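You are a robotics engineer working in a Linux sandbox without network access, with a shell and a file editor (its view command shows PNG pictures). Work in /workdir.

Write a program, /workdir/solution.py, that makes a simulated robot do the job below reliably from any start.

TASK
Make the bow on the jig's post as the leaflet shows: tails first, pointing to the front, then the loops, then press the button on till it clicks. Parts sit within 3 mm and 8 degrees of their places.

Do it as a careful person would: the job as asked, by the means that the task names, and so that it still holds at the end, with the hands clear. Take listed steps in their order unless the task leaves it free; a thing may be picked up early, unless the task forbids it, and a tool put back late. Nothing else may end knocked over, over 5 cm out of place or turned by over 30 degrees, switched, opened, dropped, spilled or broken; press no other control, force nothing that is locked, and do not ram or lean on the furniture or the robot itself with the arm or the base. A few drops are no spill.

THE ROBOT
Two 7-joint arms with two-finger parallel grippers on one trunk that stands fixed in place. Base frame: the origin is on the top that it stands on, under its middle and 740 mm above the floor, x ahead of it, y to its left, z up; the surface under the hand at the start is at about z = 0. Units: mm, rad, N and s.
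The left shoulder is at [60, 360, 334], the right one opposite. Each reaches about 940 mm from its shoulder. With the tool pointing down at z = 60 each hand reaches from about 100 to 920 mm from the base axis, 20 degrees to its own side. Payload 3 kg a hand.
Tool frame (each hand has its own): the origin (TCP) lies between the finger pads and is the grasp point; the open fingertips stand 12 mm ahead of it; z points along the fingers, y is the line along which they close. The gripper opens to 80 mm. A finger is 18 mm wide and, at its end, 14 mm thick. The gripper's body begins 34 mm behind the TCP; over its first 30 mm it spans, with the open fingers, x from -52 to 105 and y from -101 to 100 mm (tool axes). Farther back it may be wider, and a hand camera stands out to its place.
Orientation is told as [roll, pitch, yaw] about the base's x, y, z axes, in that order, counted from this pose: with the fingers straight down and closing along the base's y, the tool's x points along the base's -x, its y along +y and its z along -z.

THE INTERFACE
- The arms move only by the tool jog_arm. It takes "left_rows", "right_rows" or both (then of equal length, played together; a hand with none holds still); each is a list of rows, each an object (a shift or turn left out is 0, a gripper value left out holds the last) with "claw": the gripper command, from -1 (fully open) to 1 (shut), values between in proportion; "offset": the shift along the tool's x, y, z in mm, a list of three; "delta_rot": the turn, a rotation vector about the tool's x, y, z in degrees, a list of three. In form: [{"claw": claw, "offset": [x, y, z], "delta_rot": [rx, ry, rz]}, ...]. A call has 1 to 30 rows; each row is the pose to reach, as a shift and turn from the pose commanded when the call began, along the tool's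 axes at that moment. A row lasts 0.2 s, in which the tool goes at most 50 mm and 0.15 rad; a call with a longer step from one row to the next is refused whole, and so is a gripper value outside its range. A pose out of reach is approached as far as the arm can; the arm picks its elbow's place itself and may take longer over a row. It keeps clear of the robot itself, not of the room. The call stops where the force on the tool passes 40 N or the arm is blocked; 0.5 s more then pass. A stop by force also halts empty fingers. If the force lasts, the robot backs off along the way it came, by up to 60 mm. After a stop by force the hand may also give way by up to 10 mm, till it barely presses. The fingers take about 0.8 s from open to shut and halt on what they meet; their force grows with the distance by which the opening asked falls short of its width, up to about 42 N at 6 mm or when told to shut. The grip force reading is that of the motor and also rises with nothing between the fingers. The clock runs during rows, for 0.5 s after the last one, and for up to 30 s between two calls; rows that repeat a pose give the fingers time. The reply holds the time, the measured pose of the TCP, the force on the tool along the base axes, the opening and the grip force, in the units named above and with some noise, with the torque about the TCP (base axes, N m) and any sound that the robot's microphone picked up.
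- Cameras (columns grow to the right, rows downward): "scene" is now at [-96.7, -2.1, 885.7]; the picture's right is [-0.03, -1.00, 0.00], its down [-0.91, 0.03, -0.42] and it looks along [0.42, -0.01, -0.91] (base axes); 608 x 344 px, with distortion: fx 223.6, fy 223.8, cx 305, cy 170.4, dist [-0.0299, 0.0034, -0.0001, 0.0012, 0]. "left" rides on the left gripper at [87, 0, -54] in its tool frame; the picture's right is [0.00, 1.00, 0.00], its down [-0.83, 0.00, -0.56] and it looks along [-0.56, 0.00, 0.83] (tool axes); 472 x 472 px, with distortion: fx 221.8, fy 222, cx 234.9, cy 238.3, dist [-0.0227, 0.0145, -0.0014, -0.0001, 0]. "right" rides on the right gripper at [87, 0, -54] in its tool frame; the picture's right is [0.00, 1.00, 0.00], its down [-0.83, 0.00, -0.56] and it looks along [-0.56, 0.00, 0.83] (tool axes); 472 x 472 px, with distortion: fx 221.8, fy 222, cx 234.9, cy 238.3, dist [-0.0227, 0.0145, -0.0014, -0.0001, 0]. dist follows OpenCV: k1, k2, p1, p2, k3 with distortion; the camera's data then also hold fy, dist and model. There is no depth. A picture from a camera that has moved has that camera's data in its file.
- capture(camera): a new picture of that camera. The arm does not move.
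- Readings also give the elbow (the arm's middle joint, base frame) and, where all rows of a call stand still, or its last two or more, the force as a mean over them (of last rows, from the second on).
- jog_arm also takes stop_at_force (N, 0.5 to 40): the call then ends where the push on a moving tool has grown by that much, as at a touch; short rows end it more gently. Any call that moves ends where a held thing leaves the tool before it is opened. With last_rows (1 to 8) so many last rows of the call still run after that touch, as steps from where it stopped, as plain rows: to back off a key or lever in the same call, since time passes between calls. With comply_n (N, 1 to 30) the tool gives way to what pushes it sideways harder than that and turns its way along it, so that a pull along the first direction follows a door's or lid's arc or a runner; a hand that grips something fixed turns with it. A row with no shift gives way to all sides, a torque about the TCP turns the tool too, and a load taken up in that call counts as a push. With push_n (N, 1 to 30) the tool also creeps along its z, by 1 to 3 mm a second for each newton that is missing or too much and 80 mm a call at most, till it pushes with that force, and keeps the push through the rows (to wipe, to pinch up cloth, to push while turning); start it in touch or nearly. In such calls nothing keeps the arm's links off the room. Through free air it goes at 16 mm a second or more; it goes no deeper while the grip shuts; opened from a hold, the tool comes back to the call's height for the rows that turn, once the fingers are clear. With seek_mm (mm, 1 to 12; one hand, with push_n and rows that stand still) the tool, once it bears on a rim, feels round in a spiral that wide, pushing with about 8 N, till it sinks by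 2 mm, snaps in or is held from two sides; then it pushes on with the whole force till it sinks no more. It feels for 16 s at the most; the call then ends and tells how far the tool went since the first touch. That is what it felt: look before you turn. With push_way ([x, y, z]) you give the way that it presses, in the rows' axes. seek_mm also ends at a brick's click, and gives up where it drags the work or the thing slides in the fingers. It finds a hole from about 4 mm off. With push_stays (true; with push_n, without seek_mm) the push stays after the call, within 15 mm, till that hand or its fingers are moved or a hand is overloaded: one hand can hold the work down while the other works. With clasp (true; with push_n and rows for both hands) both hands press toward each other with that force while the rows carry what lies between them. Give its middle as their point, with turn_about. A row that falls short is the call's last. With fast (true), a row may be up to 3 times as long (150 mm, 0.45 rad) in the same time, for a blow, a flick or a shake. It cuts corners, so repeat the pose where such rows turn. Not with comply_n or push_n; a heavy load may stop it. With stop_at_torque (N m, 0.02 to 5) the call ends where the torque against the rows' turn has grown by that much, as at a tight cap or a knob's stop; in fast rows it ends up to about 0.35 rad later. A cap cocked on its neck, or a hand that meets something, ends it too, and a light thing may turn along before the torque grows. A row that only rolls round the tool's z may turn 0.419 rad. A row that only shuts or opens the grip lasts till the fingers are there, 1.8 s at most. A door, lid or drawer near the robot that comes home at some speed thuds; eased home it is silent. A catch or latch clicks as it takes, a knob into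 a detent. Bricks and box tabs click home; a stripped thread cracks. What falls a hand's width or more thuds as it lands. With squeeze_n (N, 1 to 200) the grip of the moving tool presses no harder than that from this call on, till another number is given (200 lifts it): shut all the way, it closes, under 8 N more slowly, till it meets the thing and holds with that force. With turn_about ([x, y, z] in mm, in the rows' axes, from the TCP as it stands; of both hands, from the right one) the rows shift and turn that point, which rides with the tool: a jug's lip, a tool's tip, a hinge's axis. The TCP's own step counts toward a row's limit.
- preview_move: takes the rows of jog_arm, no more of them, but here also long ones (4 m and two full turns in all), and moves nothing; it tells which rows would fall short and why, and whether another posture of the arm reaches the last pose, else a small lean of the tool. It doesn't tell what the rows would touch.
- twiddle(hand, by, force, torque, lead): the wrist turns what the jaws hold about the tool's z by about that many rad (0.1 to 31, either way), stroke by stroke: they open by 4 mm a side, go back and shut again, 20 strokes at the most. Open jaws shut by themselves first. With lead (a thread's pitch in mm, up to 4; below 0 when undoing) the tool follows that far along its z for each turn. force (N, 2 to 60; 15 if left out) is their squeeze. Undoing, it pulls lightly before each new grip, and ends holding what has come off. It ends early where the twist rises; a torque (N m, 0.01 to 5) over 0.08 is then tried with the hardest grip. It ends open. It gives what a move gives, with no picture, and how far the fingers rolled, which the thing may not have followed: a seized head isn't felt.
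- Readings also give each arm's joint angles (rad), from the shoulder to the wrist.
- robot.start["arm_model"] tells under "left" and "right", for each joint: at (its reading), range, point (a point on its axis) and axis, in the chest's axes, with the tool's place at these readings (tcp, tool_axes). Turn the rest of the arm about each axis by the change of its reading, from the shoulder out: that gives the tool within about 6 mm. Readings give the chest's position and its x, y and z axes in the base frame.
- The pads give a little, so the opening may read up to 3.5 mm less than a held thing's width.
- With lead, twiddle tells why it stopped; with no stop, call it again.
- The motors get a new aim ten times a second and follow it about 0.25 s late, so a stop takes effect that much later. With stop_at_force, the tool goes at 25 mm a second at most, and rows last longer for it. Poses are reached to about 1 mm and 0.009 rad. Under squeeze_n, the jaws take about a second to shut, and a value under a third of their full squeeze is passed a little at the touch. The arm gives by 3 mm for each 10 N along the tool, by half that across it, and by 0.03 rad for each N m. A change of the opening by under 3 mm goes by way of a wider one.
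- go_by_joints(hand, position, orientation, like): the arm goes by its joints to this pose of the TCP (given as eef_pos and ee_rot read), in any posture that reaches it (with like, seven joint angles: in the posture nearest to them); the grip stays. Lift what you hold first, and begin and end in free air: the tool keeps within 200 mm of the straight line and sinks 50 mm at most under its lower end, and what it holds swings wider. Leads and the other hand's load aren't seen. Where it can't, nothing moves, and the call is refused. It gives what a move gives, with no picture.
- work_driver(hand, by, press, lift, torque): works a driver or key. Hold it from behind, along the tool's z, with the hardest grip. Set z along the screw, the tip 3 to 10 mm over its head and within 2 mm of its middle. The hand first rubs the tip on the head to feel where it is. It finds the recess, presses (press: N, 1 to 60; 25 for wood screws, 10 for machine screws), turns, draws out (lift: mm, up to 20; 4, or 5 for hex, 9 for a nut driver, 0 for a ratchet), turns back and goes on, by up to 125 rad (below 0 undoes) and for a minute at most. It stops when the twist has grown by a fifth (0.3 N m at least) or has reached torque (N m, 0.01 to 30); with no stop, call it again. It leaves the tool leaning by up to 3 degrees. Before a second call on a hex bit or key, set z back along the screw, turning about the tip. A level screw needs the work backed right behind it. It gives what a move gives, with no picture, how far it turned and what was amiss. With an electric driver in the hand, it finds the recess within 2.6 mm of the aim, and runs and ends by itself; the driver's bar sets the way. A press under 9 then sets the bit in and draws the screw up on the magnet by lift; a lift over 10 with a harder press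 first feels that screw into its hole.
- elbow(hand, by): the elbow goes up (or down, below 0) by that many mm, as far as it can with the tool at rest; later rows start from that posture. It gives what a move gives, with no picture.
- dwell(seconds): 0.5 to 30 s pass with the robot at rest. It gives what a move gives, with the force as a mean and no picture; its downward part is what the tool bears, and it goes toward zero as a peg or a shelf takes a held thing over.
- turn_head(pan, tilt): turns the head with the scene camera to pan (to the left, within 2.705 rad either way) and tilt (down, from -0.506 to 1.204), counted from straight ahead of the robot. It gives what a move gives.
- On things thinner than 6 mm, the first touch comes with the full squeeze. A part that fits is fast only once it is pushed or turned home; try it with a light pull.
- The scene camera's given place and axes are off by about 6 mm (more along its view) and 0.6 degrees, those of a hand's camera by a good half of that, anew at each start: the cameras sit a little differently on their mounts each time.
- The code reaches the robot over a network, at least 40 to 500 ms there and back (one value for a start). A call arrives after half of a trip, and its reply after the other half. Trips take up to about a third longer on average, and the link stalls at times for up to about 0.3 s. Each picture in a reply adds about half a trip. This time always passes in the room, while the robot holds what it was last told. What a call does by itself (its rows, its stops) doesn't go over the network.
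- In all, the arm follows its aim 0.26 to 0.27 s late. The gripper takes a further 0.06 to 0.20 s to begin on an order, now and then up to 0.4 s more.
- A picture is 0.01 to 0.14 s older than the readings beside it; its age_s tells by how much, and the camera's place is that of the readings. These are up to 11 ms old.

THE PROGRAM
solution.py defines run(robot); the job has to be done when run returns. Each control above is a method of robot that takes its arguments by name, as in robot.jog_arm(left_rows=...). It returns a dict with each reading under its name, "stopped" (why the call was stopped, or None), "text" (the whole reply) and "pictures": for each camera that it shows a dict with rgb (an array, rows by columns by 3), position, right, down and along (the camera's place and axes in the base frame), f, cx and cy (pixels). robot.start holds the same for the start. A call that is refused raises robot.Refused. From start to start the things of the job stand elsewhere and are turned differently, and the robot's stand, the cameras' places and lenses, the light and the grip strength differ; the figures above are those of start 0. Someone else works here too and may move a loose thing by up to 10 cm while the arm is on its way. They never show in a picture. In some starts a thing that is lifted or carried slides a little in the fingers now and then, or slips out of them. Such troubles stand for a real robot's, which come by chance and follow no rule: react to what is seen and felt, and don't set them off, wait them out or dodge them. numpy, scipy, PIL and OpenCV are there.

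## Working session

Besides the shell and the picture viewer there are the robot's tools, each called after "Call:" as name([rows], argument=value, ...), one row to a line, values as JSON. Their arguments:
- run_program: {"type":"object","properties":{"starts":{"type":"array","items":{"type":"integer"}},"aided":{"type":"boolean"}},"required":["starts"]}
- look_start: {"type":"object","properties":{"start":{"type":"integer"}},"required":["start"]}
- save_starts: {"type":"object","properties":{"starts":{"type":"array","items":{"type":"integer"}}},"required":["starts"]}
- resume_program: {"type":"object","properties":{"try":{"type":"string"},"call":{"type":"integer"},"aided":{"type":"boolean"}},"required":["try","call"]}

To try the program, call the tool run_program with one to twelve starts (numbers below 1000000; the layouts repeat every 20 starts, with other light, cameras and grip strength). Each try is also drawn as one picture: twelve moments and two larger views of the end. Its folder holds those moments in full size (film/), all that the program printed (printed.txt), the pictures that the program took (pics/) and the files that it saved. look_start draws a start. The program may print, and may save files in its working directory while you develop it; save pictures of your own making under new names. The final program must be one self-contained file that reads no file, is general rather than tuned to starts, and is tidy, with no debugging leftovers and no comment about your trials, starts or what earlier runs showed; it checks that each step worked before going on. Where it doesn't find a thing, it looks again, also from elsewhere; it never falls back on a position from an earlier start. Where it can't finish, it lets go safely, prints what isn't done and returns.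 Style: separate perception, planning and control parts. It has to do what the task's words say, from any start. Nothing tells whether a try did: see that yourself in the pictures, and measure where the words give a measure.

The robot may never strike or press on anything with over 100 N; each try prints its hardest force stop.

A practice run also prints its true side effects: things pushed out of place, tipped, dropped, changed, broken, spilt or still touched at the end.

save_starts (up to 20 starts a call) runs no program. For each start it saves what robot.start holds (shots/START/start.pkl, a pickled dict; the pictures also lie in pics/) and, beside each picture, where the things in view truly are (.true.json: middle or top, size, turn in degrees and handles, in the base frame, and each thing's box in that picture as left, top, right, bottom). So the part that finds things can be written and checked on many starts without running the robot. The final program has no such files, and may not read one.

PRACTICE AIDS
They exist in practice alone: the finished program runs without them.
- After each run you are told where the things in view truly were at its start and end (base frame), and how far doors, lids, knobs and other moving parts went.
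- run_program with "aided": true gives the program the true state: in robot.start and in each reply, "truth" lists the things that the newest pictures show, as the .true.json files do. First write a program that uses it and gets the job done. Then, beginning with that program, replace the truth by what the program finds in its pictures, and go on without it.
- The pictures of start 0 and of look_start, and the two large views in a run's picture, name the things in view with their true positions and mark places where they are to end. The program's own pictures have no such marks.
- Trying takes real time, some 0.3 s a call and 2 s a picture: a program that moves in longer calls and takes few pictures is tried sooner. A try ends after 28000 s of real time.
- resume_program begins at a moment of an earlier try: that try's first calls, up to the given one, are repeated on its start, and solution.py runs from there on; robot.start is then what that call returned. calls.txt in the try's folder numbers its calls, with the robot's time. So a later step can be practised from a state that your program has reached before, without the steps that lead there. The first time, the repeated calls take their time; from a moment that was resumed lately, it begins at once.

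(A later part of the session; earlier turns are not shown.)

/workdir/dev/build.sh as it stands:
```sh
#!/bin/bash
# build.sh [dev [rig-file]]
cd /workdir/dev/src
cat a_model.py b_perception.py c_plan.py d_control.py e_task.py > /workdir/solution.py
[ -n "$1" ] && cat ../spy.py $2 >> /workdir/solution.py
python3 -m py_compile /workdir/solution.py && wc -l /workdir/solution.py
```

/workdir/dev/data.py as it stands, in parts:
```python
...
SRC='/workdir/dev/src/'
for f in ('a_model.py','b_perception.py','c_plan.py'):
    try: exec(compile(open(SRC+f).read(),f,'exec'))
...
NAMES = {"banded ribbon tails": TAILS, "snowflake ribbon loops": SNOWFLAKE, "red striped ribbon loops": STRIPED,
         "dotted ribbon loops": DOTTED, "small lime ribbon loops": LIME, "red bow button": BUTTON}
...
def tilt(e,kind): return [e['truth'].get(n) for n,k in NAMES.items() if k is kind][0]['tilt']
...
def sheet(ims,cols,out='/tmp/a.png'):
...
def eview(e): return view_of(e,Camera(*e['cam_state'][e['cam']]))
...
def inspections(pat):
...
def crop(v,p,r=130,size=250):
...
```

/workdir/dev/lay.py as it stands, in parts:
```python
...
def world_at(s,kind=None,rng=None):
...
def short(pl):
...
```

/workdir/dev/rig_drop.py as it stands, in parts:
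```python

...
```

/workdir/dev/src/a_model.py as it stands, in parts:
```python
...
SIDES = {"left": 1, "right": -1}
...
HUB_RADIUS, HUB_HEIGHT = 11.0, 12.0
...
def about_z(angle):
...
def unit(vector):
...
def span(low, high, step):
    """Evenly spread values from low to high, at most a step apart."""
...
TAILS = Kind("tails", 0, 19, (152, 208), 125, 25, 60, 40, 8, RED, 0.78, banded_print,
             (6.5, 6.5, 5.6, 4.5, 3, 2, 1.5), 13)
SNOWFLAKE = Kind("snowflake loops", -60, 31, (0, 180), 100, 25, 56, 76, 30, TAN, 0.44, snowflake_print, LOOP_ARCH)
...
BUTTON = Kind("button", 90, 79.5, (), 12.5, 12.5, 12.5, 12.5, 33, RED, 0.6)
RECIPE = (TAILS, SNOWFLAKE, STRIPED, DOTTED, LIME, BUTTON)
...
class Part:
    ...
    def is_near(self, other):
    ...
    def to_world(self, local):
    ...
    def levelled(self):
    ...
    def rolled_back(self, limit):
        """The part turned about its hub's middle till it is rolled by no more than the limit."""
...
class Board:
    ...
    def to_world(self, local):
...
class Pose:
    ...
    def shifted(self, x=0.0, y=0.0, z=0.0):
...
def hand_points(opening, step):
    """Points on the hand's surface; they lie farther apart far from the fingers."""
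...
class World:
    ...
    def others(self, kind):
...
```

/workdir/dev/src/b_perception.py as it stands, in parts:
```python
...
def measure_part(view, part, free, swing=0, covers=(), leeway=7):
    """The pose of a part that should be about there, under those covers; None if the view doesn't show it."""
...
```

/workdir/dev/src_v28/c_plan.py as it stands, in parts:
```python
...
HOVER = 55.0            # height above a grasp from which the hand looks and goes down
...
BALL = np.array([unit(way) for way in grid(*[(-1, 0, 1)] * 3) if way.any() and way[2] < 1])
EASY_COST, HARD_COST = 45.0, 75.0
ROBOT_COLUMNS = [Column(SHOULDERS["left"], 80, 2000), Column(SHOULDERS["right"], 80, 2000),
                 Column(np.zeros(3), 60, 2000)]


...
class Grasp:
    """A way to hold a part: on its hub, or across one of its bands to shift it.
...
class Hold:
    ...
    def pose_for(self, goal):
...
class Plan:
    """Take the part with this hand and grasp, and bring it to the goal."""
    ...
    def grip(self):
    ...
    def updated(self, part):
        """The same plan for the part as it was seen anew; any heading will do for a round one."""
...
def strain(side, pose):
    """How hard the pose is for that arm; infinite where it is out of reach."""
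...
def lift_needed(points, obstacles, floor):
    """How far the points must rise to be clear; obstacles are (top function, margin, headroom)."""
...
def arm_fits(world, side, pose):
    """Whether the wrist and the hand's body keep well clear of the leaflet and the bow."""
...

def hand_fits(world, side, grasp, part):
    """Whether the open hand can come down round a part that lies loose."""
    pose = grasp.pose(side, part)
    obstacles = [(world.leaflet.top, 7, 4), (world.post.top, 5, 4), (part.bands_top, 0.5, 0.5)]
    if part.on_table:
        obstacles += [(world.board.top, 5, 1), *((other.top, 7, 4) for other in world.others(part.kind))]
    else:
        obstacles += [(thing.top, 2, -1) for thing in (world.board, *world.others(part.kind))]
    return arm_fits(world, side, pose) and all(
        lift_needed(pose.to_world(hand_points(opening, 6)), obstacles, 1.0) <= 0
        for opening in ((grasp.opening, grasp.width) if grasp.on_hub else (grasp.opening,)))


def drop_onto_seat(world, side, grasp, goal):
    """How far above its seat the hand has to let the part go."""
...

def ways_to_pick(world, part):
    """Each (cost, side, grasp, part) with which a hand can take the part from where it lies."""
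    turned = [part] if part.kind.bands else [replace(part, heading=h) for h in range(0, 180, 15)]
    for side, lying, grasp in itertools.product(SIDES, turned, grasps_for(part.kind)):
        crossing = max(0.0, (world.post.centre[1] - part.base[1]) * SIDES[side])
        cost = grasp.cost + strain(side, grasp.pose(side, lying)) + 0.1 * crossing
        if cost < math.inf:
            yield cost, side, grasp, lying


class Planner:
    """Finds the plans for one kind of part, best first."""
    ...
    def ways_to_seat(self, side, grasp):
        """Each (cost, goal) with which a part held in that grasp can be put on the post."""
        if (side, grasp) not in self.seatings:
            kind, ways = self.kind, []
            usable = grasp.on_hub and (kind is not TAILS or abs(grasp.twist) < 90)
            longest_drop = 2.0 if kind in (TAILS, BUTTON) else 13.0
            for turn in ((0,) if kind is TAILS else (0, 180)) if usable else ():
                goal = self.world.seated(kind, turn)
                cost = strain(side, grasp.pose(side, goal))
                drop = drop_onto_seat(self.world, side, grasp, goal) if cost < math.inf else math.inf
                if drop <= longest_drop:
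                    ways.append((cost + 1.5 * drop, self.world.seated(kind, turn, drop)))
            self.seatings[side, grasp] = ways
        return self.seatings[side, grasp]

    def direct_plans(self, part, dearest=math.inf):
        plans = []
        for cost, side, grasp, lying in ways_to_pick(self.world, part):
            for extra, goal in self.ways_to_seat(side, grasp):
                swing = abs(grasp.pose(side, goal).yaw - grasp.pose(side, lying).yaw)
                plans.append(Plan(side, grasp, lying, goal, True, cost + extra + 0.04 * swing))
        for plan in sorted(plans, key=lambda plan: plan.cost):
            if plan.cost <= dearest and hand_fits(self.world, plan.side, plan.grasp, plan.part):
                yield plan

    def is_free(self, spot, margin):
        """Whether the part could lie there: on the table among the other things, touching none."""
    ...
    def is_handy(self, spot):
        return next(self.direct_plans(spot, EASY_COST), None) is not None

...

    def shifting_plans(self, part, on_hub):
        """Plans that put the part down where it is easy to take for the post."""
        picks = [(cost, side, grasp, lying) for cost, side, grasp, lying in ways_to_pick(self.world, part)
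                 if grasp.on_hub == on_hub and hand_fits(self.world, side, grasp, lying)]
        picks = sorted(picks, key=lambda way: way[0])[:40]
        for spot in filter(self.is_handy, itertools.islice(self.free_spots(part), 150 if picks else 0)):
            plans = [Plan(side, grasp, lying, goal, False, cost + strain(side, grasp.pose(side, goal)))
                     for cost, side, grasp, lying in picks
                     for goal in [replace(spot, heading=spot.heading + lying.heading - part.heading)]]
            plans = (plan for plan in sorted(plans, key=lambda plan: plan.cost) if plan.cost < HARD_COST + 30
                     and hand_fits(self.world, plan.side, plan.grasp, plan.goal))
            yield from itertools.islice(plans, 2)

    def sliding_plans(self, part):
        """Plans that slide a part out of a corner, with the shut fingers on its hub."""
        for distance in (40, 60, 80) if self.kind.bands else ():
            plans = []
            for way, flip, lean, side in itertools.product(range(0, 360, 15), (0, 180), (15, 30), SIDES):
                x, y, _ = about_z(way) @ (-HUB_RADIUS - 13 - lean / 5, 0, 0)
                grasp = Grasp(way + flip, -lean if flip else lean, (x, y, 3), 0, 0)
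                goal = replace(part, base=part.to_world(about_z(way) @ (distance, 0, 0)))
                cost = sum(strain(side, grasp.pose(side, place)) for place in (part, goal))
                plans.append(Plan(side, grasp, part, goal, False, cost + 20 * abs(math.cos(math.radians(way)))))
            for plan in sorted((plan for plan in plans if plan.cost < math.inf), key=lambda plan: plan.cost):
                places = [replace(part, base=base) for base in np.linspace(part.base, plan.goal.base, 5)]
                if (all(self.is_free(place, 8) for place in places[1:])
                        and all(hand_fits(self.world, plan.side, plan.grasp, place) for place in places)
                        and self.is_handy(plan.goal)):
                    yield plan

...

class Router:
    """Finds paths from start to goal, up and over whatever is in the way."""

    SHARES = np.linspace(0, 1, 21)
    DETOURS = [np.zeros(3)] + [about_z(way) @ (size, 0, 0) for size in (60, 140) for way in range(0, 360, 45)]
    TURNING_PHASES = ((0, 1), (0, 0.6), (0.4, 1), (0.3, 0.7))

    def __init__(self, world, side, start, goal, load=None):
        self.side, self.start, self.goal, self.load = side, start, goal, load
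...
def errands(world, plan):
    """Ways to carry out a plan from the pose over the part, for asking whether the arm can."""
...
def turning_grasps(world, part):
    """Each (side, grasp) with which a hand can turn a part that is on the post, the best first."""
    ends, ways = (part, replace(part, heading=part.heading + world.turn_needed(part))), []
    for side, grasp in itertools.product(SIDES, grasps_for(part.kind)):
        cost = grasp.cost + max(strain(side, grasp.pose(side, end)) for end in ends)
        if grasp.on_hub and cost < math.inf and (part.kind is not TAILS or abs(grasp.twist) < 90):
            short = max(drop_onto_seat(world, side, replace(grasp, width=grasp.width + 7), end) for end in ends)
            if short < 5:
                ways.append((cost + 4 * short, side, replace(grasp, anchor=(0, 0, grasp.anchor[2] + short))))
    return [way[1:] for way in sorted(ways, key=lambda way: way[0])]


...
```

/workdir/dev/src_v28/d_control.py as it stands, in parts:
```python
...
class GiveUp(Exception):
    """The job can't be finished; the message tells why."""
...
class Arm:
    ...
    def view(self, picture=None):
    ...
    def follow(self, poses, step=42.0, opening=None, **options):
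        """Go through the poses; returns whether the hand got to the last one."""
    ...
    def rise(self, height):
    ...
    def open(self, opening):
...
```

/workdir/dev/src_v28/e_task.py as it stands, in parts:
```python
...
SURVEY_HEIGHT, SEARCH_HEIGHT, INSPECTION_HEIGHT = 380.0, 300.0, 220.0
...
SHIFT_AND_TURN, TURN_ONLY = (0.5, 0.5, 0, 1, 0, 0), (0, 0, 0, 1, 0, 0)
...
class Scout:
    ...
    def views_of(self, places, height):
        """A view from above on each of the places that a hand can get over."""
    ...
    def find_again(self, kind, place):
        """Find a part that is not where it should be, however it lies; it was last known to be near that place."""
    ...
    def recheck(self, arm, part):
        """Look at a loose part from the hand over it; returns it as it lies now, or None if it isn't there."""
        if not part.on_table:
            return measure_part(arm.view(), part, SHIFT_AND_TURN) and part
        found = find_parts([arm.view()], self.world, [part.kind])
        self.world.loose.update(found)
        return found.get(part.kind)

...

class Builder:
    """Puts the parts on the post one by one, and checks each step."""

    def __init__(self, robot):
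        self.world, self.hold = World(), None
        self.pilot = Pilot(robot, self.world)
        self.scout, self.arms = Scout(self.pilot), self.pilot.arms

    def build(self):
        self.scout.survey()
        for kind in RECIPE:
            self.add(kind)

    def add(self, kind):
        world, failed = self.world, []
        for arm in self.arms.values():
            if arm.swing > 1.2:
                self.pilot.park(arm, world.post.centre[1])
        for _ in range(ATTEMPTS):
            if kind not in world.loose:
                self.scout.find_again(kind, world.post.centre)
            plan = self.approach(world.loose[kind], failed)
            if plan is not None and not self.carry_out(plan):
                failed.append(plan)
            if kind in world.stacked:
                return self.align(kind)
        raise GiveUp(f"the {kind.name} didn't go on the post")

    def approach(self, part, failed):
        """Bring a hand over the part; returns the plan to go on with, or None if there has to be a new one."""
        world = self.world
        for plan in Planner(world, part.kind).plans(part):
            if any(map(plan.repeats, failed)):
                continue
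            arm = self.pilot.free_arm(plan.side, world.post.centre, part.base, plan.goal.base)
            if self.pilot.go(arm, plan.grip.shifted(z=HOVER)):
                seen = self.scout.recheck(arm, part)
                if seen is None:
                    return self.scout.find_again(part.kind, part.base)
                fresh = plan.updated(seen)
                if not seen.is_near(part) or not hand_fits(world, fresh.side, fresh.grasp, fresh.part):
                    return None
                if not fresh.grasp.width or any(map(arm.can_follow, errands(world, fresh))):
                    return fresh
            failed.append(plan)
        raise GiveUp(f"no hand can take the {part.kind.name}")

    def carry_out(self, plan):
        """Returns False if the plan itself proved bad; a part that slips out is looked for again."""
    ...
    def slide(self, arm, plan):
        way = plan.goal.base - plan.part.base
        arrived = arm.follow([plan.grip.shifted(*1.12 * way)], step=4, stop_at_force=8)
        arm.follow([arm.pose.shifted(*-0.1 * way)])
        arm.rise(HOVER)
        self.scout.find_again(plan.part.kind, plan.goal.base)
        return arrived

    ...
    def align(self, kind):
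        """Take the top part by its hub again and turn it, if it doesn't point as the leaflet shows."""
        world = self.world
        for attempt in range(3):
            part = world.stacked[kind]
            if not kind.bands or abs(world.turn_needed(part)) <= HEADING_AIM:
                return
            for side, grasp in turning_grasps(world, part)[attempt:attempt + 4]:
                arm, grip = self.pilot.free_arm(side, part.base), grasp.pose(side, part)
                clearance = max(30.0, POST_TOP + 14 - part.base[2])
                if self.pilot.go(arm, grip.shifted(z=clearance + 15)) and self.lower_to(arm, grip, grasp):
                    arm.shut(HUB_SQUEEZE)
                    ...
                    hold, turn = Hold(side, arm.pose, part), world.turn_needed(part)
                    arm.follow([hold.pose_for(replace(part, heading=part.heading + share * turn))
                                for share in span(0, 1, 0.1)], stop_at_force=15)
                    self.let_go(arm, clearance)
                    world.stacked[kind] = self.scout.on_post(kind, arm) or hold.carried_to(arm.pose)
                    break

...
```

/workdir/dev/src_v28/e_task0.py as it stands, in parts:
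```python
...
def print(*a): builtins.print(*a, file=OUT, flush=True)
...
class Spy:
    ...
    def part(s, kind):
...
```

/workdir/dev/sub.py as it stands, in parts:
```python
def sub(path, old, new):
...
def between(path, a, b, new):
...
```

View /tmp/a.png

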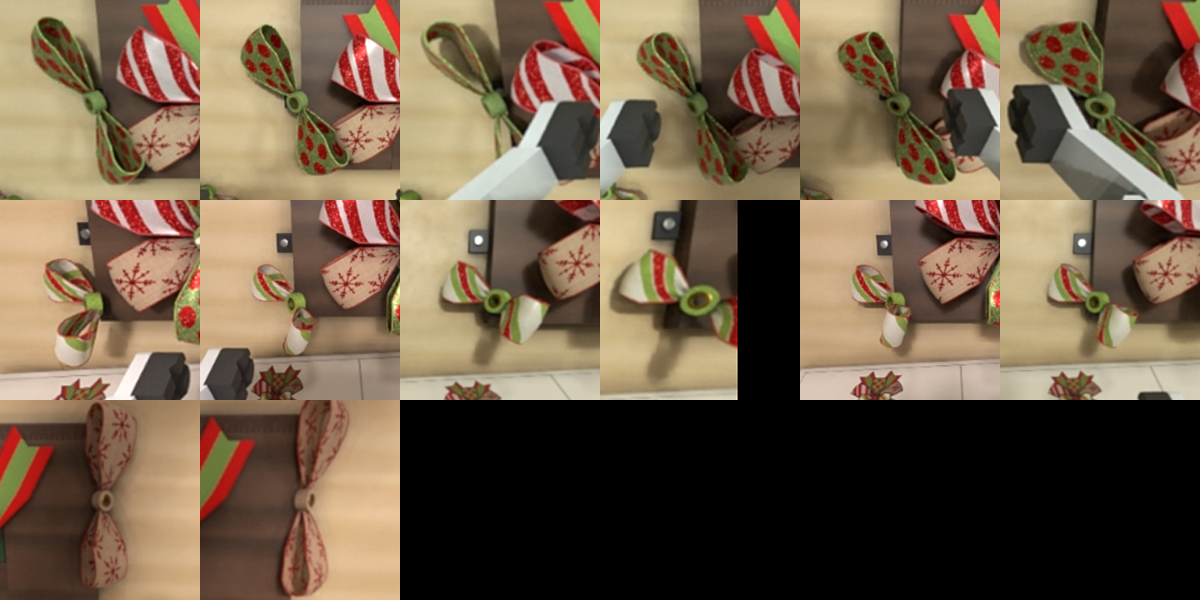

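```bash
cd /workdir; cat > /tmp/e.py <<'E'
exec(open('/workdir/dev/sub.py').read())
A,B,C,D,E='a_model.py','b_perception.py','c_plan.py','d_control.py','e_task.py'
sub(C,'''EASY_COST, HARD_COST = 45.0, 75.0
''','''EASY_COST, HARD_COST = 45.0, 75.0
ROOMY, TIGHT = 7.0, 3.0     # margins that the hand keeps from other things
MOST_ROLL = 27.0        # the hand follows a part's roll so far; the shutting pads right the rest
''')
between(C,'def hand_fits(','def ways_to_pick','''def hand_fits(world, side, grasp, part, margin):
    """Whether the open hand can come down round a part that lies loose, that far from other things."""
    pose = grasp.pose(side, part)
    obstacles = [(thing.top, margin, margin - 4) for thing in (world.leaflet, world.post, *world.others(part.kind))]
    obstacles += [(world.board.top, margin - 2, margin / 2 - 2.5), (part.bands_top, 0.5, 0.5)]
    return arm_fits(world, side, pose) and all(
        lift_needed(pose.to_world(hand_points(opening, 6)), obstacles, 1.0) <= 0
        for opening in ((grasp.opening, grasp.width) if grasp.on_hub else (grasp.opening,)))


def drop_onto_seat(world, side, grasp, goal):
    """How far above its seat the hand has to let the part go; what it touches below turns easily."""
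    pose = grasp.pose(side, goal)
    if not arm_fits(world, side, pose):
        return math.inf
    obstacles = [(world.post.top, 2.5, 2), (world.leaflet.top, 7, 4)]
    obstacles += [(other.top, 0.5, 0) for other in world.stacked.values() if other.kind is not goal.kind]
    lift = lift_needed(pose.to_world(hand_points(grasp.release, 6)), obstacles, 0.0)
    return max(0.0, lift) + 2.5 * goal.kind.is_loops


''')
sub(C,'''    turned = [part] if part.kind.bands else [replace(part, heading=h) for h in range(0, 180, 15)]
''','''    turned = [part.rolled_back(MOST_ROLL)] if part.kind.bands else [replace(part, heading=h) for h in range(0, 180, 15)]
''')
sub(C,'''        cost = grasp.cost + strain(side, grasp.pose(side, lying)) + 0.1 * crossing
''','''        grip = grasp.pose(side, lying)
        cost = grasp.cost + max(strain(side, grip), strain(side, grip.shifted(z=HOVER))) + 0.1 * crossing
''')
sub(C,"longest_drop = 2.0 if kind in (TAILS, BUTTON) else 13.0","longest_drop = 15.0 if kind.is_loops else 2.0")
sub(C,"def direct_plans(self, part, dearest=math.inf):","def direct_plans(self, part, margin, dearest=math.inf):")
sub(C,"hand_fits(self.world, plan.side, plan.grasp, plan.part):\n                yield plan","hand_fits(self.world, plan.side, plan.grasp, plan.part, margin):\n                yield plan")
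sub(C,"self.direct_plans(spot, EASY_COST)","self.direct_plans(spot, ROOMY, EASY_COST)")
sub(C,"def shifting_plans(self, part, on_hub):","def shifting_plans(self, part, margin, on_hub):")
sub(C,"hand_fits(self.world, side, grasp, lying)]","hand_fits(self.world, side, grasp, lying, margin)]")
sub(C,"hand_fits(self.world, plan.side, plan.grasp, plan.goal))","hand_fits(self.world, plan.side, plan.grasp, plan.goal, ROOMY))")
between(C,'    def sliding_plans(','class Router','''    def sliding_plans(self, part, margin):
        """Plans that slide a part out of a corner, with the shut fingers behind its hub."""
        for distance in (40, 60, 80) if self.kind.bands else ():
            plans = []
            for way, flip, lean, side in itertools.product(range(0, 360, 15), (0, 180), (15, 30), SIDES):
                x, y, _ = about_z(way) @ (-HUB_RADIUS - 13, 0, 0)
                grasp = Grasp(way + flip, -lean if flip else lean, (x, y, 6), 0, 0)
                goal = replace(part, base=part.to_world(about_z(way) @ (distance, 0, 0)))
                cost = sum(strain(side, grasp.pose(side, place)) for place in (part, goal))
                plans.append(Plan(side, grasp, part, goal, False, cost + 20 * abs(math.cos(math.radians(way)))))
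            for plan in sorted((plan for plan in plans if plan.cost < math.inf), key=lambda plan: plan.cost):
                places = [replace(part, base=base) for base in np.linspace(part.base, plan.goal.base, 5)]
                if (all(self.is_free(place, margin) for place in places[2:])
                        and all(hand_fits(self.world, plan.side, plan.grasp, place, margin) for place in places)
                        and self.is_handy(plan.goal)):
                    yield plan

    def plans(self, part):
        """Straight to the post if that is easy, else by way of a better place; never straight if it lies askew."""
        for margin in (ROOMY, TIGHT):
            shifts = [self.shifting_plans(part, margin, True), self.shifting_plans(part, margin, False),
                      self.sliding_plans(part.levelled(), margin)]
            if part.on_table:
                shifts = [self.direct_plans(part, margin, HARD_COST), *shifts, self.direct_plans(part, margin)]
            for plans in shifts:
                yield from itertools.islice(plans, 12)


''')
sub(C,"            if short < 5:","            if short < 7.5:")
# ---- task
sub(E,'''        """Look at a loose part from the hand over it; returns it as it lies now, or None if it isn't there."""
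        if not part.on_table:
            return measure_part(arm.view(), part, SHIFT_AND_TURN) and part
''','''        """Look at a part on the table from the hand over it; returns it as it lies now, or None if it isn't there."""
''')
between(E,'''            plan = self.approach(world.loose[kind], failed)''','''            if kind in world.stacked:''','''            part = world.loose[kind]
            plan = self.approach(part, failed)
            if plan is not None and not self.carry_out(plan):
                failed.append(plan)
                if not part.on_table:
                    self.scout.find_again(kind, part.base)
''')
between(E,'''                seen = self.scout.recheck(arm, part)''','''            failed.append(plan)
        raise GiveUp(f"no hand''','''                if part.on_table:
                    seen = self.scout.recheck(arm, part)
                    if seen is None:
                        return self.scout.find_again(part.kind, part.base)
                    plan = plan.updated(seen)
                    if not seen.is_near(part) or not hand_fits(world, plan.side, plan.grasp, plan.part, TIGHT):
                        return None
                if not plan.grasp.width or any(map(arm.can_follow, errands(world, plan))):
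                    return plan
''')
sub(E,'''        way = plan.goal.base - plan.part.base
        arrived = arm.follow([plan.grip.shifted(*1.12 * way)], step=4, stop_at_force=8)
        arm.follow([arm.pose.shifted(*-0.1 * way)])
''','''        way = unit(plan.goal.base - plan.part.base)
        arrived = arm.follow([plan.grasp.pose(plan.side, plan.goal).shifted(*6 * way)], step=4, stop_at_force=8)
        arm.follow([arm.pose.shifted(*-5 * way)])
''')
sub(E,'''                    arm.follow([hold.pose_for(replace(part, heading=part.heading + share * turn))
                                for share in span(0, 1, 0.1)], stop_at_force=15)
''','''                    arm.rise(3)
                    arm.follow([hold.pose_for(replace(part, heading=part.heading + share * turn)).shifted(z=3)
                                for share in span(0, 1, 0.1)], stop_at_force=15)
''')
sub(E,'''"""Take the top part by its hub again and turn it, if''','''"""Lift the top part a little by its hub and turn it, if''')
E
python3 /tmp/e.py; cat > dev/pt.py <<'E'
exec(open('/workdir/dev/lay.py').read())
for s in map(int,sys.argv[1:]):
    o=[]
    for k in RECIPE:
        w=world_at(s,k); t=time.time(); pl=next(Planner(w,k).plans(w.loose[k]),None); t=time.time()-t
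        o.append(f'{k.name[:3]} {short(pl)}'+(f' t{t:.0f}' if t>3 else ''))
    print(s,' | '.join(o),flush=True)
E
timeout 280 python3 dev/pt.py 0 1 2 3 4 5 6 7 8 9 > /tmp/o1 & timeout 280 python3 dev/pt.py 10 11 12 13 14 15 16 17 18 19 > /tmp/o2; wait; cat /tmp/o1 /tmp/o2
```

```text
0 tai l 190/30 SHIFT[0. 0.]-90 c47 t6 | sno l 0/45B SHIFT[  0. -80.]0 c57 t7 | str r 160/30 d2 c63 | dot r 180/25 d2 c12 t5 | lim r 180/25 d3 c7 t5 | but r 0/15 d0 c1
1 tai l 180/30 SHIFT[-40.   0.]-90 c43 t11 | sno l 0/30 d9 c37 | str r 180/18 d2 c18 | dot r 180/25 d2 c17 t3 | lim r 180/-12 d3 c27 t5 | but r 0/-15 d0 c12
2 tai l 0/-12 SHIFT[0. 0.]30 c34 t4 | sno l 180/30 d9 c33 | str r 180/18 d2 c16 t3 | dot r 180/25 d2 c17 t3 | lim l 0/25 d3 c33 t3 | but r 0/-15 d0 c11
3 tai l 180/25 SHIFT[0. 0.]60 c67 t4 | sno l 180/45B SHIFT[80. 40.]0 c70 t3 | str l -10/0 d4 c61 | dot r 180/25 d2 c17 | lim r 180/25 d3 c6 t3 | but r 0/15 d0 c3
4 tai l 10/30 SHIFT[-40.   0.]0 c13 | sno l -20/30 d9 c68 | str r 180/25 d2 c7 | dot r 190/25 d2 c15 t3 | lim r 190/25 d3 c11 t5 | but r 0/15 d0 c1
5 tai l 0/40 d0 c4 | sno l -20/30 SHIFT[80.  0.]-30 c89 | str r 0/30 d2 c9 | dot r 180/25 d2 c10 t4 | lim r 180/10 d3 c14 t5 | but r 0/15 d0 c1
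6 tai r 10/35 d0 c69 | sno l 160/30 SHIFT[40.  0.]-30 c65 t3 | str r 180/25 d2 c7 | dot r 170/25 d2 c15 t4 | lim r 0/25 d3 c6 t5 | but r 180/30 d0 c15
7 tai l 180/30 SHIFT[ 0. 40.]30 c75 t3 | sno l 160/30 SHIFT[40.  0.]-30 c81 | str r 0/30 d2 c10 | dot r 180/25 d2 c10 t4 | lim r -10/25 d3 c17 t4 | but r 0/15 d0 c1
8 tai l 0/30 SHIFT[0. 0.]30 c8 t3 | sno l 200/30 d9 c56 | str r 180/45B SHIFT[-40. 160.]0 c74 t3 | dot r 180/30 d2 c15 t4 | lim r 180/30 d3 c8 t4 | but r 0/15 d0 c2
9 tai l 0/40 d0 c4 | sno l 160/30 SHIFT[40.  0.]0 c63 t4 | str r 180/30 d2 c12 | dot r 160/25 d2 c19 t4 | lim r 170/25 d3 c12 t3 | but r 0/0 d0 c6
10 tai l 0/40 d0 c3 | sno l 0/45B SHIFT[80.  0.]0 c68 t4 | str r 180/30 d2 c10 | dot r 180/25 d2 c11 t6 | lim r 180/25 d3 c6 t6 | but r 0/15 d0 c2
11 tai l 0/40 d0 c5 | sno l 180/30 d9 c24 | str r 180/18 d2 c19 t4 | dot r 180/25 d2 c18 t4 | lim l 0/25B SHIFT[0. 0.]-30 c73 t11 | but r 0/-15 d0 c13
12 tai r 180/30 SHIFT[ 0. 40.]30 c66 t6 | sno l 180/45B SHIFT[80.  0.]0 c72 | str r 160/30 SHIFT[-40. 120.]0 c71 t3 | dot r 180/30 d2 c15 | lim r 180/25 d3 c6 t4 | but r 0/15 d0 c1
13 tai l 10/30 SHIFT[0. 0.]60 c13 t3 | sno l 180/30 d9 c23 | str r 180/18 d2 c17 | dot r 180/25 d2 c17 t3 | lim r 180/-12 d3 c28 t3 | but r 0/-15 d0 c14
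14 tai l 10/40 d0 c21 | sno l 0/30 d9 c20 | str r 160/30 d2 c62 | dot r 10/30 d2 c19 | lim r 180/18 d3 c11 | but r 0/15 d0 c1
15 tai l 180/45 SHIFT[0. 0.]-30 c6 t3 | sno l 0/30 d9 c31 | str r 20/30 SHIFT[160. -40.]120 c71 t3 | dot r 180/30 d2 c27 | lim r 0/30 d3 c16 t4 | but r 0/15 d0 c1
16 tai l 0/25 SHIFT[0. 0.]90 c10 t6 | sno l 180/18 d14 c35 | str r 0/25 d2 c13 | dot r 0/25 d2 c12 | lim r 0/45B SHIFT[-40.   0.]0 c58 t7 | but r 0/15 d0 c4
17 tai l 0/25 SHIFT[0. 0.]30 c11 t3 | sno l 20/30 d9 c57 | str r 180/30 d2 c21 | dot r 180/25 d2 c10 t3 | lim r 180/25 d3 c5 | but r 0/15 d0 c3
18 tai l 10/35 d0 c10 | sno l 180/30 d9 c23 | str r 180/18 d2 c18 | dot r 180/25 d2 c18 | lim l 0/25 d3 c29 t3 | but r 0/-15 d0 c11
19 tai l 0/25 SHIFT[0. 0.]30 c9 t3 | sno l 180/30 d9 c34 | str r 180/25 d2 c8 | dot r 180/25 d2 c10 | lim l 450/-15PUSH SHIFT[-40.   6.]0 c7 t9 | but r 0/15 d0 c2
```

```bash
cd /workdir; cat > /tmp/e.py <<'E'
exec(open('/workdir/dev/sub.py').read())
A,B,C,D,E='a_model.py','b_perception.py','c_plan.py','d_control.py','e_task.py'
between(C,'''    obstacles = [(world.post.top, 2.5, 2), (world.leaflet.top, 7, 4)]''','''

def ways_to_pick''','''    gap = 2.5 if goal.kind.is_loops else 0.0
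    obstacles = [(world.post.top, 2.5, 2), (world.leaflet.top, ROOMY, 4)]
    obstacles += [(other.top, 0.5, gap) for other in world.stacked.values() if other.kind is not goal.kind]
    return max(gap, lift_needed(pose.to_world(hand_points(grasp.release, 6)), obstacles, 0.0))
''')
sub(C,"longest_drop = 15.0 if","longest_drop = 13.0 if")
sub(E,'''

class Builder:''','''
    def review_bow(self):
        """Measure from above, top down, how the ribbon parts are turned in the end."""
        for view in itertools.islice(self.views_of([self.world.post.centre], INSPECTION_HEIGHT), 1):
            covers = []
            for kind, part in reversed(list(self.world.stacked.items())):
                if kind.bands:
                    self.world.stacked[kind] = measure_part(view, part, TURN_ONLY, 30, covers) or part
                covers.append(self.world.stacked[kind])


class Builder:''')
sub(E,'''            self.add(kind)

''','''            self.add(kind)
        self.scout.review_bow()

''')
E
python3 /tmp/e.py; dev/build.sh dev
```

```text
1928 /workdir/solution.py
```

Call:
run_program(starts=[59,53,60], aided=true)

```text
start 59: the program ran to its end; ended at 346 s after 201 calls; force stops 0; side effects: none; picture: runs/030_start59/film.png
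truly, at the start (base frame, mm): banded ribbon tails middle [549.0, 411.0, 6.0], turned -139.0 degrees; snowflake ribbon loops middle [263.0, 423.0, 15.0], turned -127.0 degrees; red striped ribbon loops middle [163.0, -133.0, 15.0], turned -91.0 degrees; dotted ribbon loops middle [300.0, -212.0, 15.0], turned -124.0 degrees; small lime ribbon loops middle [458.0, -162.0, 20.0], turned -98.0 degrees; red bow button middle [416.0, -272.0, 17.0], turned -79.0 degrees; bow leaflet middle [621.0, -6.0, 133.0], turned -97.0 degrees; green bow back middle [360.0, 120.0, 51.0], turned -90.0 degrees
truly, at the end (base frame, mm): banded ribbon tails middle [305.0, 120.0, 25.0], turned -90.0 degrees; snowflake ribbon loops middle [360.0, 120.0, 46.0], turned 119.0 degrees; red striped ribbon loops middle [360.0, 120.0, 58.0], turned -120.0 degrees; dotted ribbon loops middle [360.0, 120.0, 70.0], turned 180.0 degrees; small lime ribbon loops middle [360.0, 120.0, 87.0], turned -90.0 degrees; red bow button middle [360.0, 120.0, 96.0], turned -64.0 degrees; bow leaflet middle [621.0, -6.0, 133.0], turned -97.0 degrees
The bow is made.
true turns [0, -1, 0, 0, 0] calls 201 find_again slide

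start 53: the program ran to its end; ended at 277 s after 167 calls; force stops 0; side effects: none; picture: runs/030_start53/film.png
truly, at the start (base frame, mm): banded ribbon tails middle [437.0, 629.0, 6.0], turned -103.0 degrees; snowflake ribbon loops middle [176.0, 590.0, 15.0], turned -128.0 degrees; red striped ribbon loops middle [195.0, 42.0, 15.0], turned -67.0 degrees; dotted ribbon loops middle [335.0, 33.0, 15.0], turned -90.0 degrees; small lime ribbon loops middle [469.0, 73.0, 20.0], turned -79.0 degrees; red bow button middle [445.0, -92.0, 17.0], turned 139.0 degrees; green bow back middle [360.0, 320.0, 51.0], turned -90.0 degrees; bow leaflet middle [652.0, 357.0, 133.0], turned -94.0 degrees
truly, at the end (base frame, mm): banded ribbon tails middle [304.0, 319.0, 25.0], turned -89.0 degrees; snowflake ribbon loops middle [360.0, 320.0, 46.0], turned 120.0 degrees; red striped ribbon loops middle [360.0, 320.0, 58.0], turned 59.0 degrees; dotted ribbon loops middle [360.0, 320.0, 70.0], turned 0.0 degrees; small lime ribbon loops middle [360.0, 321.0, 87.0], turned -90.0 degrees; red bow button middle [360.0, 320.0, 96.0], turned 109.0 degrees
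The bow is made.
true turns [1, 0, -1, 0, 0] calls 167

start 60: the program ran to its end; ended at 302 s after 200 calls; force stops 0; side effects: none; picture: runs/030_start60/film.png
truly, at the start (base frame, mm): banded ribbon tails middle [434.0, 306.0, 6.0], turned -113.0 degrees; snowflake ribbon loops middle [196.0, 267.0, 15.0], turned -112.0 degrees; red striped ribbon loops middle [174.0, -207.0, 15.0], turned -62.0 degrees; dotted ribbon loops middle [303.0, -236.0, 15.0], turned -85.0 degrees; small lime ribbon loops middle [467.0, -249.0, 20.0], turned -118.0 degrees; red bow button middle [489.0, -362.0, 17.0], turned -75.0 degrees; bow leaflet middle [643.0, 34.0, 133.0], turned -89.0 degrees; green bow back middle [360.0, 20.0, 51.0], turned -90.0 degrees
truly, at the end (base frame, mm): banded ribbon tails middle [305.0, 19.0, 25.0], turned -89.0 degrees; snowflake ribbon loops middle [360.0, 20.0, 46.0], turned 121.0 degrees; red striped ribbon loops middle [359.0, 20.0, 58.0], turned -120.0 degrees; dotted ribbon loops middle [359.0, 20.0, 70.0], turned 180.0 degrees; small lime ribbon loops middle [359.0, 20.0, 87.0], turned -90.0 degrees; red bow button middle [360.0, 20.0, 96.0], turned -61.0 degrees
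The bow is made.
true turns [1, 1, 0, 0, 0] calls 200
```

```bash
cd /workdir; for r in runs/030_*; do grep -A7 '> review_bow' $r/trace.txt | grep measure | sed -E 's/\[[0-9. ]*\] h/ h/g' | cut -c1-120; done; grep -A12 '> slide' runs/030_start59/trace.txt | cut -c1-150; cp dev/rig_drop.py /tmp/rig.py; cat >> /tmp/rig.py <<'E'
RIG_SEED=1; RIG_SHARE=(0.0,0.35); RIG_TIMES=dict(tai=1,sno=2,str=2,dot=2,lim=3,but=4)
E
dev/build.sh dev /tmp/rig.py
```

```text
   = measure_part(lime h90 30 [butt h90]) -> lime h90 ERR[-0.4 -0.9  0.  -0.2] tilt0 
   = measure_part(dott h0 30 [butt h90 lime h90]) -> dott h0 ERR[-0.4  0.1  0.   0.2] tilt0 
   = measure_part(stri h60 30 [butt h90 lime h90 dott h0]) -> stri h59 ERR[-0.4  0.1  0.   0. ] tilt0 
   = measure_part(snow h-60 30 [butt h90 lime h90 dott h0 stri h59]) -> snow h-59 ERR[-0.4  0.1  0.   0.6] tilt0 
   = measure_part(tail h1 30 [butt h90 lime h90 dott h0 stri h59 snow h-59]) -> tail h1 ERR[-0.4  0.1  0.   0.2] tilt0 
   = measure_part(lime h91 30 [butt h90]) -> lime h90 ERR[-0.1  0.   0.   0.1] tilt0 
   = measure_part(dott h0 30 [butt h90 lime h90]) -> dott h0 ERR[-0.1  0.   0.   0.1] tilt0 
   = measure_part(stri h60 30 [butt h90 lime h90 dott h0]) -> stri h59 ERR[-0.1  0.   0.  -0.7] tilt0 
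   = measure_part(snow h-60 30 [butt h90 lime h90 dott h0 stri h59]) -> snow h-60 ERR[-0.1  0.   0.   0.9] tilt0 
   = measure_part(tail h-0 30 [butt h90 lime h90 dott h0 stri h59 snow h-60]) -> tail h-0 ERR[-1.1  0.   0.  -0.1] tilt0
   = measure_part(lime h89 30 [butt h90]) -> lime h90 ERR[ 1.2 -0.5  0.  -0.1] tilt0 
   = measure_part(dott h-0 30 [butt h90 lime h90]) -> dott h-0 ERR[ 1.2 -0.5  0.  -0.2] tilt0 
   = measure_part(stri h60 30 [butt h90 lime h90 dott h-0]) -> stri h59 ERR[ 1.2 -0.5  0.  -1. ] tilt0 
   = measure_part(snow h-60 30 [butt h90 lime h90 dott h-0 stri h59]) -> snow h-59 ERR[ 0.2 -0.5  0.  -0.1] tilt0 
   = measure_part(tail h1 30 [butt h90 lime h90 dott h-0 stri h59 snow h-59]) -> tail h1 ERR[-0.8 -0.4  0.  -0.4] tilt0 
   > slide(left Plan(left 270/-15 w0 SHIFT lime[ 414.8 -156.8    0. ] h83 c7)) call 135
     > find_again(lime [ 414.8 -156.8    0. ]) call 138
       > inspect(lime [ 414.8 -156.8    0. ]) call 138
         pic 26 right call 143
         pic 27 right call 146
         = find_resting(lime [ 414.8 -156.8    0. ]) -> lime[ 411.7 -157.4    0. ] h81 ERR[-1.3 -0.4  0.   1.3] tilt0 cpu 7
       < inspect -> lime[ 411.7 -157.4    0. ] h81 ERR[-1.3 -0.4  0.   1.3] tilt0 cpu 8
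   < slide -> True cpu 8
   > approach(lime[ 411.7 -157.4    0. ] h81) call 146
     > recheck(right lime[ 411.7 -157.4    0. ] h81) call 150
       pic 28 right call 151
       = find_parts([lime]) -> {lime[ 413.4 -157.7    0. ] h81 ERR[ 0.4 -0.7  0.   0.8] tilt0, butt[ 417.2 -272.4    0. ] h0 ERR[ 1.2 -0.4  0.   0. ] 
     < recheck -> lime[ 413.4 -157.7    0. ] h81 ERR[ 0.4 -0.7  0.   0.8] tilt0 
1950 /workdir/solution.py
```

Call:
run_program(starts=[44,45,46,51], aided=true)

```text
start 44: the program ran to its end; ended at 961 s after 557 calls; force stops 0; side effects: none; picture: runs/031_start44/film.png
truly, at the start (base frame, mm): banded ribbon tails middle [480.0, 415.0, 6.0], turned -97.0 degrees; snowflake ribbon loops middle [252.0, 423.0, 15.0], turned 89.0 degrees; red striped ribbon loops middle [154.0, -74.0, 15.0], turned -111.0 degrees; dotted ribbon loops middle [346.0, -196.0, 15.0], turned -94.0 degrees; small lime ribbon loops middle [443.0, -132.0, 20.0], turned -79.0 degrees; red bow button middle [463.0, -243.0, 17.0], turned -106.0 degrees; bow leaflet middle [602.0, 74.0, 133.0], turned -87.0 degrees; green bow back middle [360.0, 120.0, 51.0], turned -90.0 degrees
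truly, at the end (base frame, mm): banded ribbon tails middle [305.0, 120.0, 25.0], turned -90.0 degrees; snowflake ribbon loops middle [359.0, 120.0, 46.0], turned -59.0 degrees; red striped ribbon loops middle [359.0, 120.0, 58.0], turned -120.0 degrees; dotted ribbon loops middle [359.0, 120.0, 70.0], turned -180.0 degrees; small lime ribbon loops middle [360.0, 120.0, 87.0], turned -91.0 degrees; red bow button middle [360.0, 120.0, 96.0], turned -98.0 degrees
The bow is made.
true turns [0, 1, 0, 0, -1] calls 557 !go find_again recover !go find_again recover !go find_again recover !go find_again recover !go find_again recover !go find_again recover !go find_again recover !go find_again recover !go find_again recover !go find_again recover !go find_again recover !go find_again recover !go find_again recover !go find_again recover

start 45: the program ran to its end; ended at 239 s after 126 calls; force stops 0; side effects: none; picture: runs/031_start45/film.png
truly, at the start (base frame, mm): banded ribbon tails middle [466.0, 407.0, 6.0], turned -80.0 degrees; snowflake ribbon loops middle [232.0, 345.0, 15.0], turned 64.0 degrees; red striped ribbon loops middle [220.0, -193.0, 15.0], turned 59.0 degrees; dotted ribbon loops middle [368.0, -145.0, 15.0], turned -112.0 degrees; small lime ribbon loops middle [489.0, -141.0, 20.0], turned -118.0 degrees; red bow button middle [537.0, -265.0, 17.0], turned -139.0 degrees; bow leaflet middle [651.0, 85.0, 133.0], turned -91.0 degrees; green bow back middle [360.0, 120.0, 51.0], turned -90.0 degrees
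truly, at the end (base frame, mm): banded ribbon tails middle [304.0, 120.0, 25.0], turned -91.0 degrees; snowflake ribbon loops middle [325.0, 286.0, 21.0], turned 7.0 degrees; red striped ribbon loops middle [220.0, -193.0, 15.0], turned 59.0 degrees; dotted ribbon loops middle [368.0, -145.0, 15.0], turned -112.0 degrees; small lime ribbon loops middle [489.0, -141.0, 20.0], turned -118.0 degrees; red bow button middle [537.0, -265.0, 17.0], turned -139.0 degrees
Stopped: no hand can take the snowflake loops.
Not done: the snowflake loops: not on the post; the striped loops: not on the post; the dotted loops: not on the post; the lime loops: not on the post; the button: not on the post.
true turns [-1, 67, -1, 68, -28] calls 126 !go find_again recover !go find_again recover !go find_again recover untwist

start 46: the program ran to its end; ended at 971 s after 604 calls; force stops 0; side effects: none; picture: runs/031_start46/film.png
truly, at the start (base frame, mm): banded ribbon tails middle [414.0, 426.0, 6.0], turned 120.0 degrees; snowflake ribbon loops middle [226.0, 459.0, 15.0], turned -75.0 degrees; red striped ribbon loops middle [120.0, -117.0, 15.0], turned -107.0 degrees; dotted ribbon loops middle [306.0, -190.0, 15.0], turned -105.0 degrees; small lime ribbon loops middle [404.0, -124.0, 20.0], turned 99.0 degrees; red bow button middle [515.0, -162.0, 17.0], turned -84.0 degrees; bow leaflet middle [601.0, 90.0, 133.0], turned -89.0 degrees; green bow back middle [310.0, 120.0, 51.0], turned -90.0 degrees
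truly, at the end (base frame, mm): banded ribbon tails middle [254.0, 120.0, 25.0], turned -90.0 degrees; snowflake ribbon loops middle [309.0, 121.0, 46.0], turned 120.0 degrees; red striped ribbon loops middle [310.0, 120.0, 58.0], turned -120.0 degrees; dotted ribbon loops middle [310.0, 120.0, 70.0], turned 180.0 degrees; small lime ribbon loops middle [310.0, 121.0, 87.0], turned 90.0 degrees; red bow button middle [668.0, -141.0, 13.0], turned -94.0 degrees
Stopped: no hand can take the button.
Not done: the button: not on the post.
true turns [0, 0, 0, 0, 0] calls 604 !go find_again recover !go find_again recover !go find_again recover !go find_again recover !go find_again recover !go !go find_again recover !go find_again recover !go find_again recover !go find_again recover !go find_again recover !go find_again recover !go find_again recover !go find_again recover !go find_again recover

start 51: the program ran to its end; ended at 950 s after 565 calls; force stops 0; side effects: none; picture: runs/031_start51/film.png
truly, at the start (base frame, mm): banded ribbon tails middle [454.0, 638.0, 6.0], turned -37.0 degrees; snowflake ribbon loops middle [195.0, 572.0, 15.0], turned -106.0 degrees; red striped ribbon loops middle [211.0, 51.0, 15.0], turned -107.0 degrees; dotted ribbon loops middle [338.0, -11.0, 15.0], turned -112.0 degrees; small lime ribbon loops middle [438.0, 99.0, 20.0], turned -91.0 degrees; red bow button middle [443.0, 1.0, 17.0], turned 0.0 degrees; bow leaflet middle [625.0, 287.0, 133.0], turned -97.0 degrees; green bow back middle [360.0, 320.0, 51.0], turned -90.0 degrees
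truly, at the end (base frame, mm): banded ribbon tails middle [304.0, 320.0, 25.0], turned -90.0 degrees; snowflake ribbon loops middle [360.0, 320.0, 46.0], turned 120.0 degrees; red striped ribbon loops middle [360.0, 320.0, 58.0], turned 60.0 degrees; dotted ribbon loops middle [360.0, 320.0, 70.0], turned -1.0 degrees; small lime ribbon loops middle [360.0, 319.0, 87.0], turned 89.0 degrees; red bow button middle [360.0, 320.0, 96.0], turned -34.0 degrees
The bow is made.
true turns [0, 0, 0, -1, -1] calls 565 !go find_again recover !go find_again recover !go find_again recover !go find_again recover !go find_again recover !go find_again recover !go find_again recover !go find_again recover !go find_again recover !go find_again recover !go find_again recover !go find_again recover !go find_again recover !go find_again recover
```

```bash
cd /workdir; cat > dev/land.sh <<'E'
for r in runs/$1; do echo -n "${r:9}: "; grep -E 'find_resting' $r/trace.txt | sed -E 's/.*find_resting\((....).*-> None.*/\1:None/; s/.*find_resting\((....).* tilt([0-9]+).*/\1:\2/' | tr '\n' ' '; echo; done
E
bash dev/land.sh '031_*'; tail -12 runs/031_start45/trace.txt | cut -c1-180; tail -32 runs/031_start46/trace.txt | cut -c1-170; cat dev/insp.py
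```

```text
start44: tail:0 snow:0 snow:0 stri:0 stri:13 stri:13 dott:0 dott:0 lime:0 lime:2 lime:2 butt:0 butt:0 butt:0 butt:0 
start45: tail:0 snow:0 snow:19 
start46: tail:6 snow:0 snow:0 stri:9 stri:9 stri:0 dott:0 dott:0 lime:0 lime:0 lime:1 butt:0 butt:0 butt:0 butt:None butt:83 
start51: tail:0 snow:0 snow:0 stri:0 stri:0 dott:0 dott:1 lime:0 lime:3 lime:3 lime:12 lime:12 butt:0 butt:0 butt:0 butt:0 
   > recover(left snow) call 115
     > find_again(snow [337.4 223.4  67.4]) call 115
       > inspect(snow [337.4 223.4   0. ]) call 115
         pic 24 left call 118
         pic 25 left call 121
         = find_resting(snow [337.4 223.4   0. ]) -> snow[325.9 280.6   6. ] h187 t[-1.4 20.7] ERR[ 0.9 -5.4 -0.   0. ] tilt19 cpu 10
       < inspect -> snow[325.9 280.6   6. ] h187 t[-1.4 20.7] ERR[ 0.9 -5.4 -0.   0. ] tilt19 cpu 11
   > approach(snow[325.9 280.6   6. ] h187 t[-1.4 20.7]) call 121
 > withdraw() call 121
   elbow left [2.166, 0.59, -2.641, 2.559, 0.295, 1.129, -0.244]
   go_by_joints left [0.066, -0.614, -0.41, 2.435, -0.246, 1.292, 0.232]
 true turns [-1, 67, -1, 68, -28] calls 126 !go find_again recover !go find_again recover !go find_again recover untwist
   > approach(butt[ 516.2 -162.6    0. ] h0) call 568
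     > recheck(right butt[ 516.2 -162.6    0. ] h0) call 571
       pic 88 right call 572
       = find_parts([butt]) -> {butt[ 516.6 -161.6    0. ] h0 ERR[0.6 0.4 0.  0. ] tilt0} 
     < recheck -> butt[ 516.6 -161.6    0. ] h0 ERR[0.6 0.4 0.  0. ] tilt0 
   < approach -> Plan(right 180/15 w24 post butt[309.5 119.7  79.5] h270 c11) cpu 10
   > lower_to(right Pose[ 517. -162.   25.  -75.   15.    0.]) call 573
     = feel_down(right Pose[ 517. -162.   25.  -75.   15.    0.] 4) -> -0.0 
   < lower_to -> True 
   > take(right Plan(right 180/15 w24 post butt[309.5 119.7  79.5] h270 c11)) call 578
     pic 89 right call 580
     = measure_part(butt[ 516.4 -161.7    0. ] h105) -> butt[ 516.4 -160.9    0. ] h105 ERR[ 0.4  1.1  0.  -0. ] tilt0 
   < take -> True 
   > carry(right Plan(right 180/15 w24 post butt[309.5 119.7  79.5] h270 c11)) call 580
     ['heard: thud, thud']
     = go(right Pose[310. 121. 125.  90.  15.   0.]) -> False cpu 4
        at Pose[ 471. -105.  174.  -53.   15.   -0.] [0.194, 0.093, 0.304, 2.409, 0.349, 0.719, 1.143]
   < carry -> False cpu 4
   > recover(right butt) call 584
     > find_again(butt [ 470.2 -104.4  149.7]) call 584
       > inspect(butt [ 470.2 -104.4    0. ]) call 584
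         pic 90 right call 589
         pic 91 right call 594
         = find_resting(butt [ 470.2 -104.4    0. ]) -> None 
       > inspect(butt [ 419.5 -180.3    0. ]) call 594
         pic 92 right call 597
         pic 93 right call 600
         = find_resting(butt [ 419.5 -180.3    0. ]) -> butt[ 659.7 -141.6    0. ] h0 ERR[-8.3 -0.6  0.   0. ] tilt83 
       < inspect -> butt[ 659.7 -141.6    0. ] h0 ERR[-8.3 -0.6  0.   0. ] tilt83 
   > approach(butt[ 659.7 -141.6    0. ] h0) call 600
 > withdraw() call 600
 true turns [0, 0, 0, 0, 0] calls 604 !go find_again recover !go find_again recover !go find_again recover !go find_again recover !go find_again recover !go !go find_agai
exec(open('/workdir/dev/data.py').read())
ims=[];last=None
for name,i,k,es in inspections(sys.argv[1]):
    t=truth(es[0],k) or truth(es[1],k)
    if t is None or (last is not None and np.allclose(last,t.base)) : continue
    tl=tilt(es[0],k) if truth(es[0],k) else tilt(es[1],k)
    last=t.base
    if len(sys.argv)>2 and tl<2 and t.base[2]==0: continue
    im=crop(eview(es[0]),t.base,130 if k.bands else 60,210); cv2.putText(im,f"{name[9:]}:{i} t{tl} z{t.base[2]:.0f}",(2,12),0,.45,(0,255,255),1); ims.append(im)
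sheet(ims,6)
```

```bash
cd /workdir; cat > /tmp/t.py <<'E'
exec(open('/workdir/dev/data.py').read())
ims=[]
for r,k in (('031_start45',SNOWFLAKE),('031_start46',BUTTON)):
    for name,i,kk,es in [x for x in inspections(r) if x[2] is k][-2:]:
        t=[es[0]['seen'].get(n) for n,q in NAMES.items() if q is k][0]; print(name,i,t)
        ims+=[crop(eview(e),t['centre'],130 if k.bands else 70,260) for e in es]
sheet(ims,4)
E
timeout 100 python3 /tmp/t.py
```

```text
031_start45 20 {'name': 'snowflake ribbon loops', 'centre': [313.0, 345.0, 15.0], 'size': [200.0, 50.0, 30.0], 'yaw': 34.0, 'tilt': 0, 'foot_top_z': [0.0, 30.0]}
031_start45 24 {'name': 'snowflake ribbon loops', 'centre': [325.0, 286.0, 21.0], 'size': [200.0, 50.0, 30.0], 'yaw': 7.0, 'tilt': 19, 'foot_top_z': [-3.0, 44.0]}
031_start46 90 {'name': 'red bow button', 'centre': [668.0, -141.0, 13.0], 'size': [25.0, 25.0, 33.0], 'yaw': -94.0, 'tilt': 83, 'foot_top_z': [-5.0, 30.0]}
031_start46 92 {'name': 'red bow button', 'centre': [668.0, -141.0, 13.0], 'size': [25.0, 25.0, 33.0], 'yaw': -94.0, 'tilt': 83, 'foot_top_z': [-5.0, 30.0]}
```

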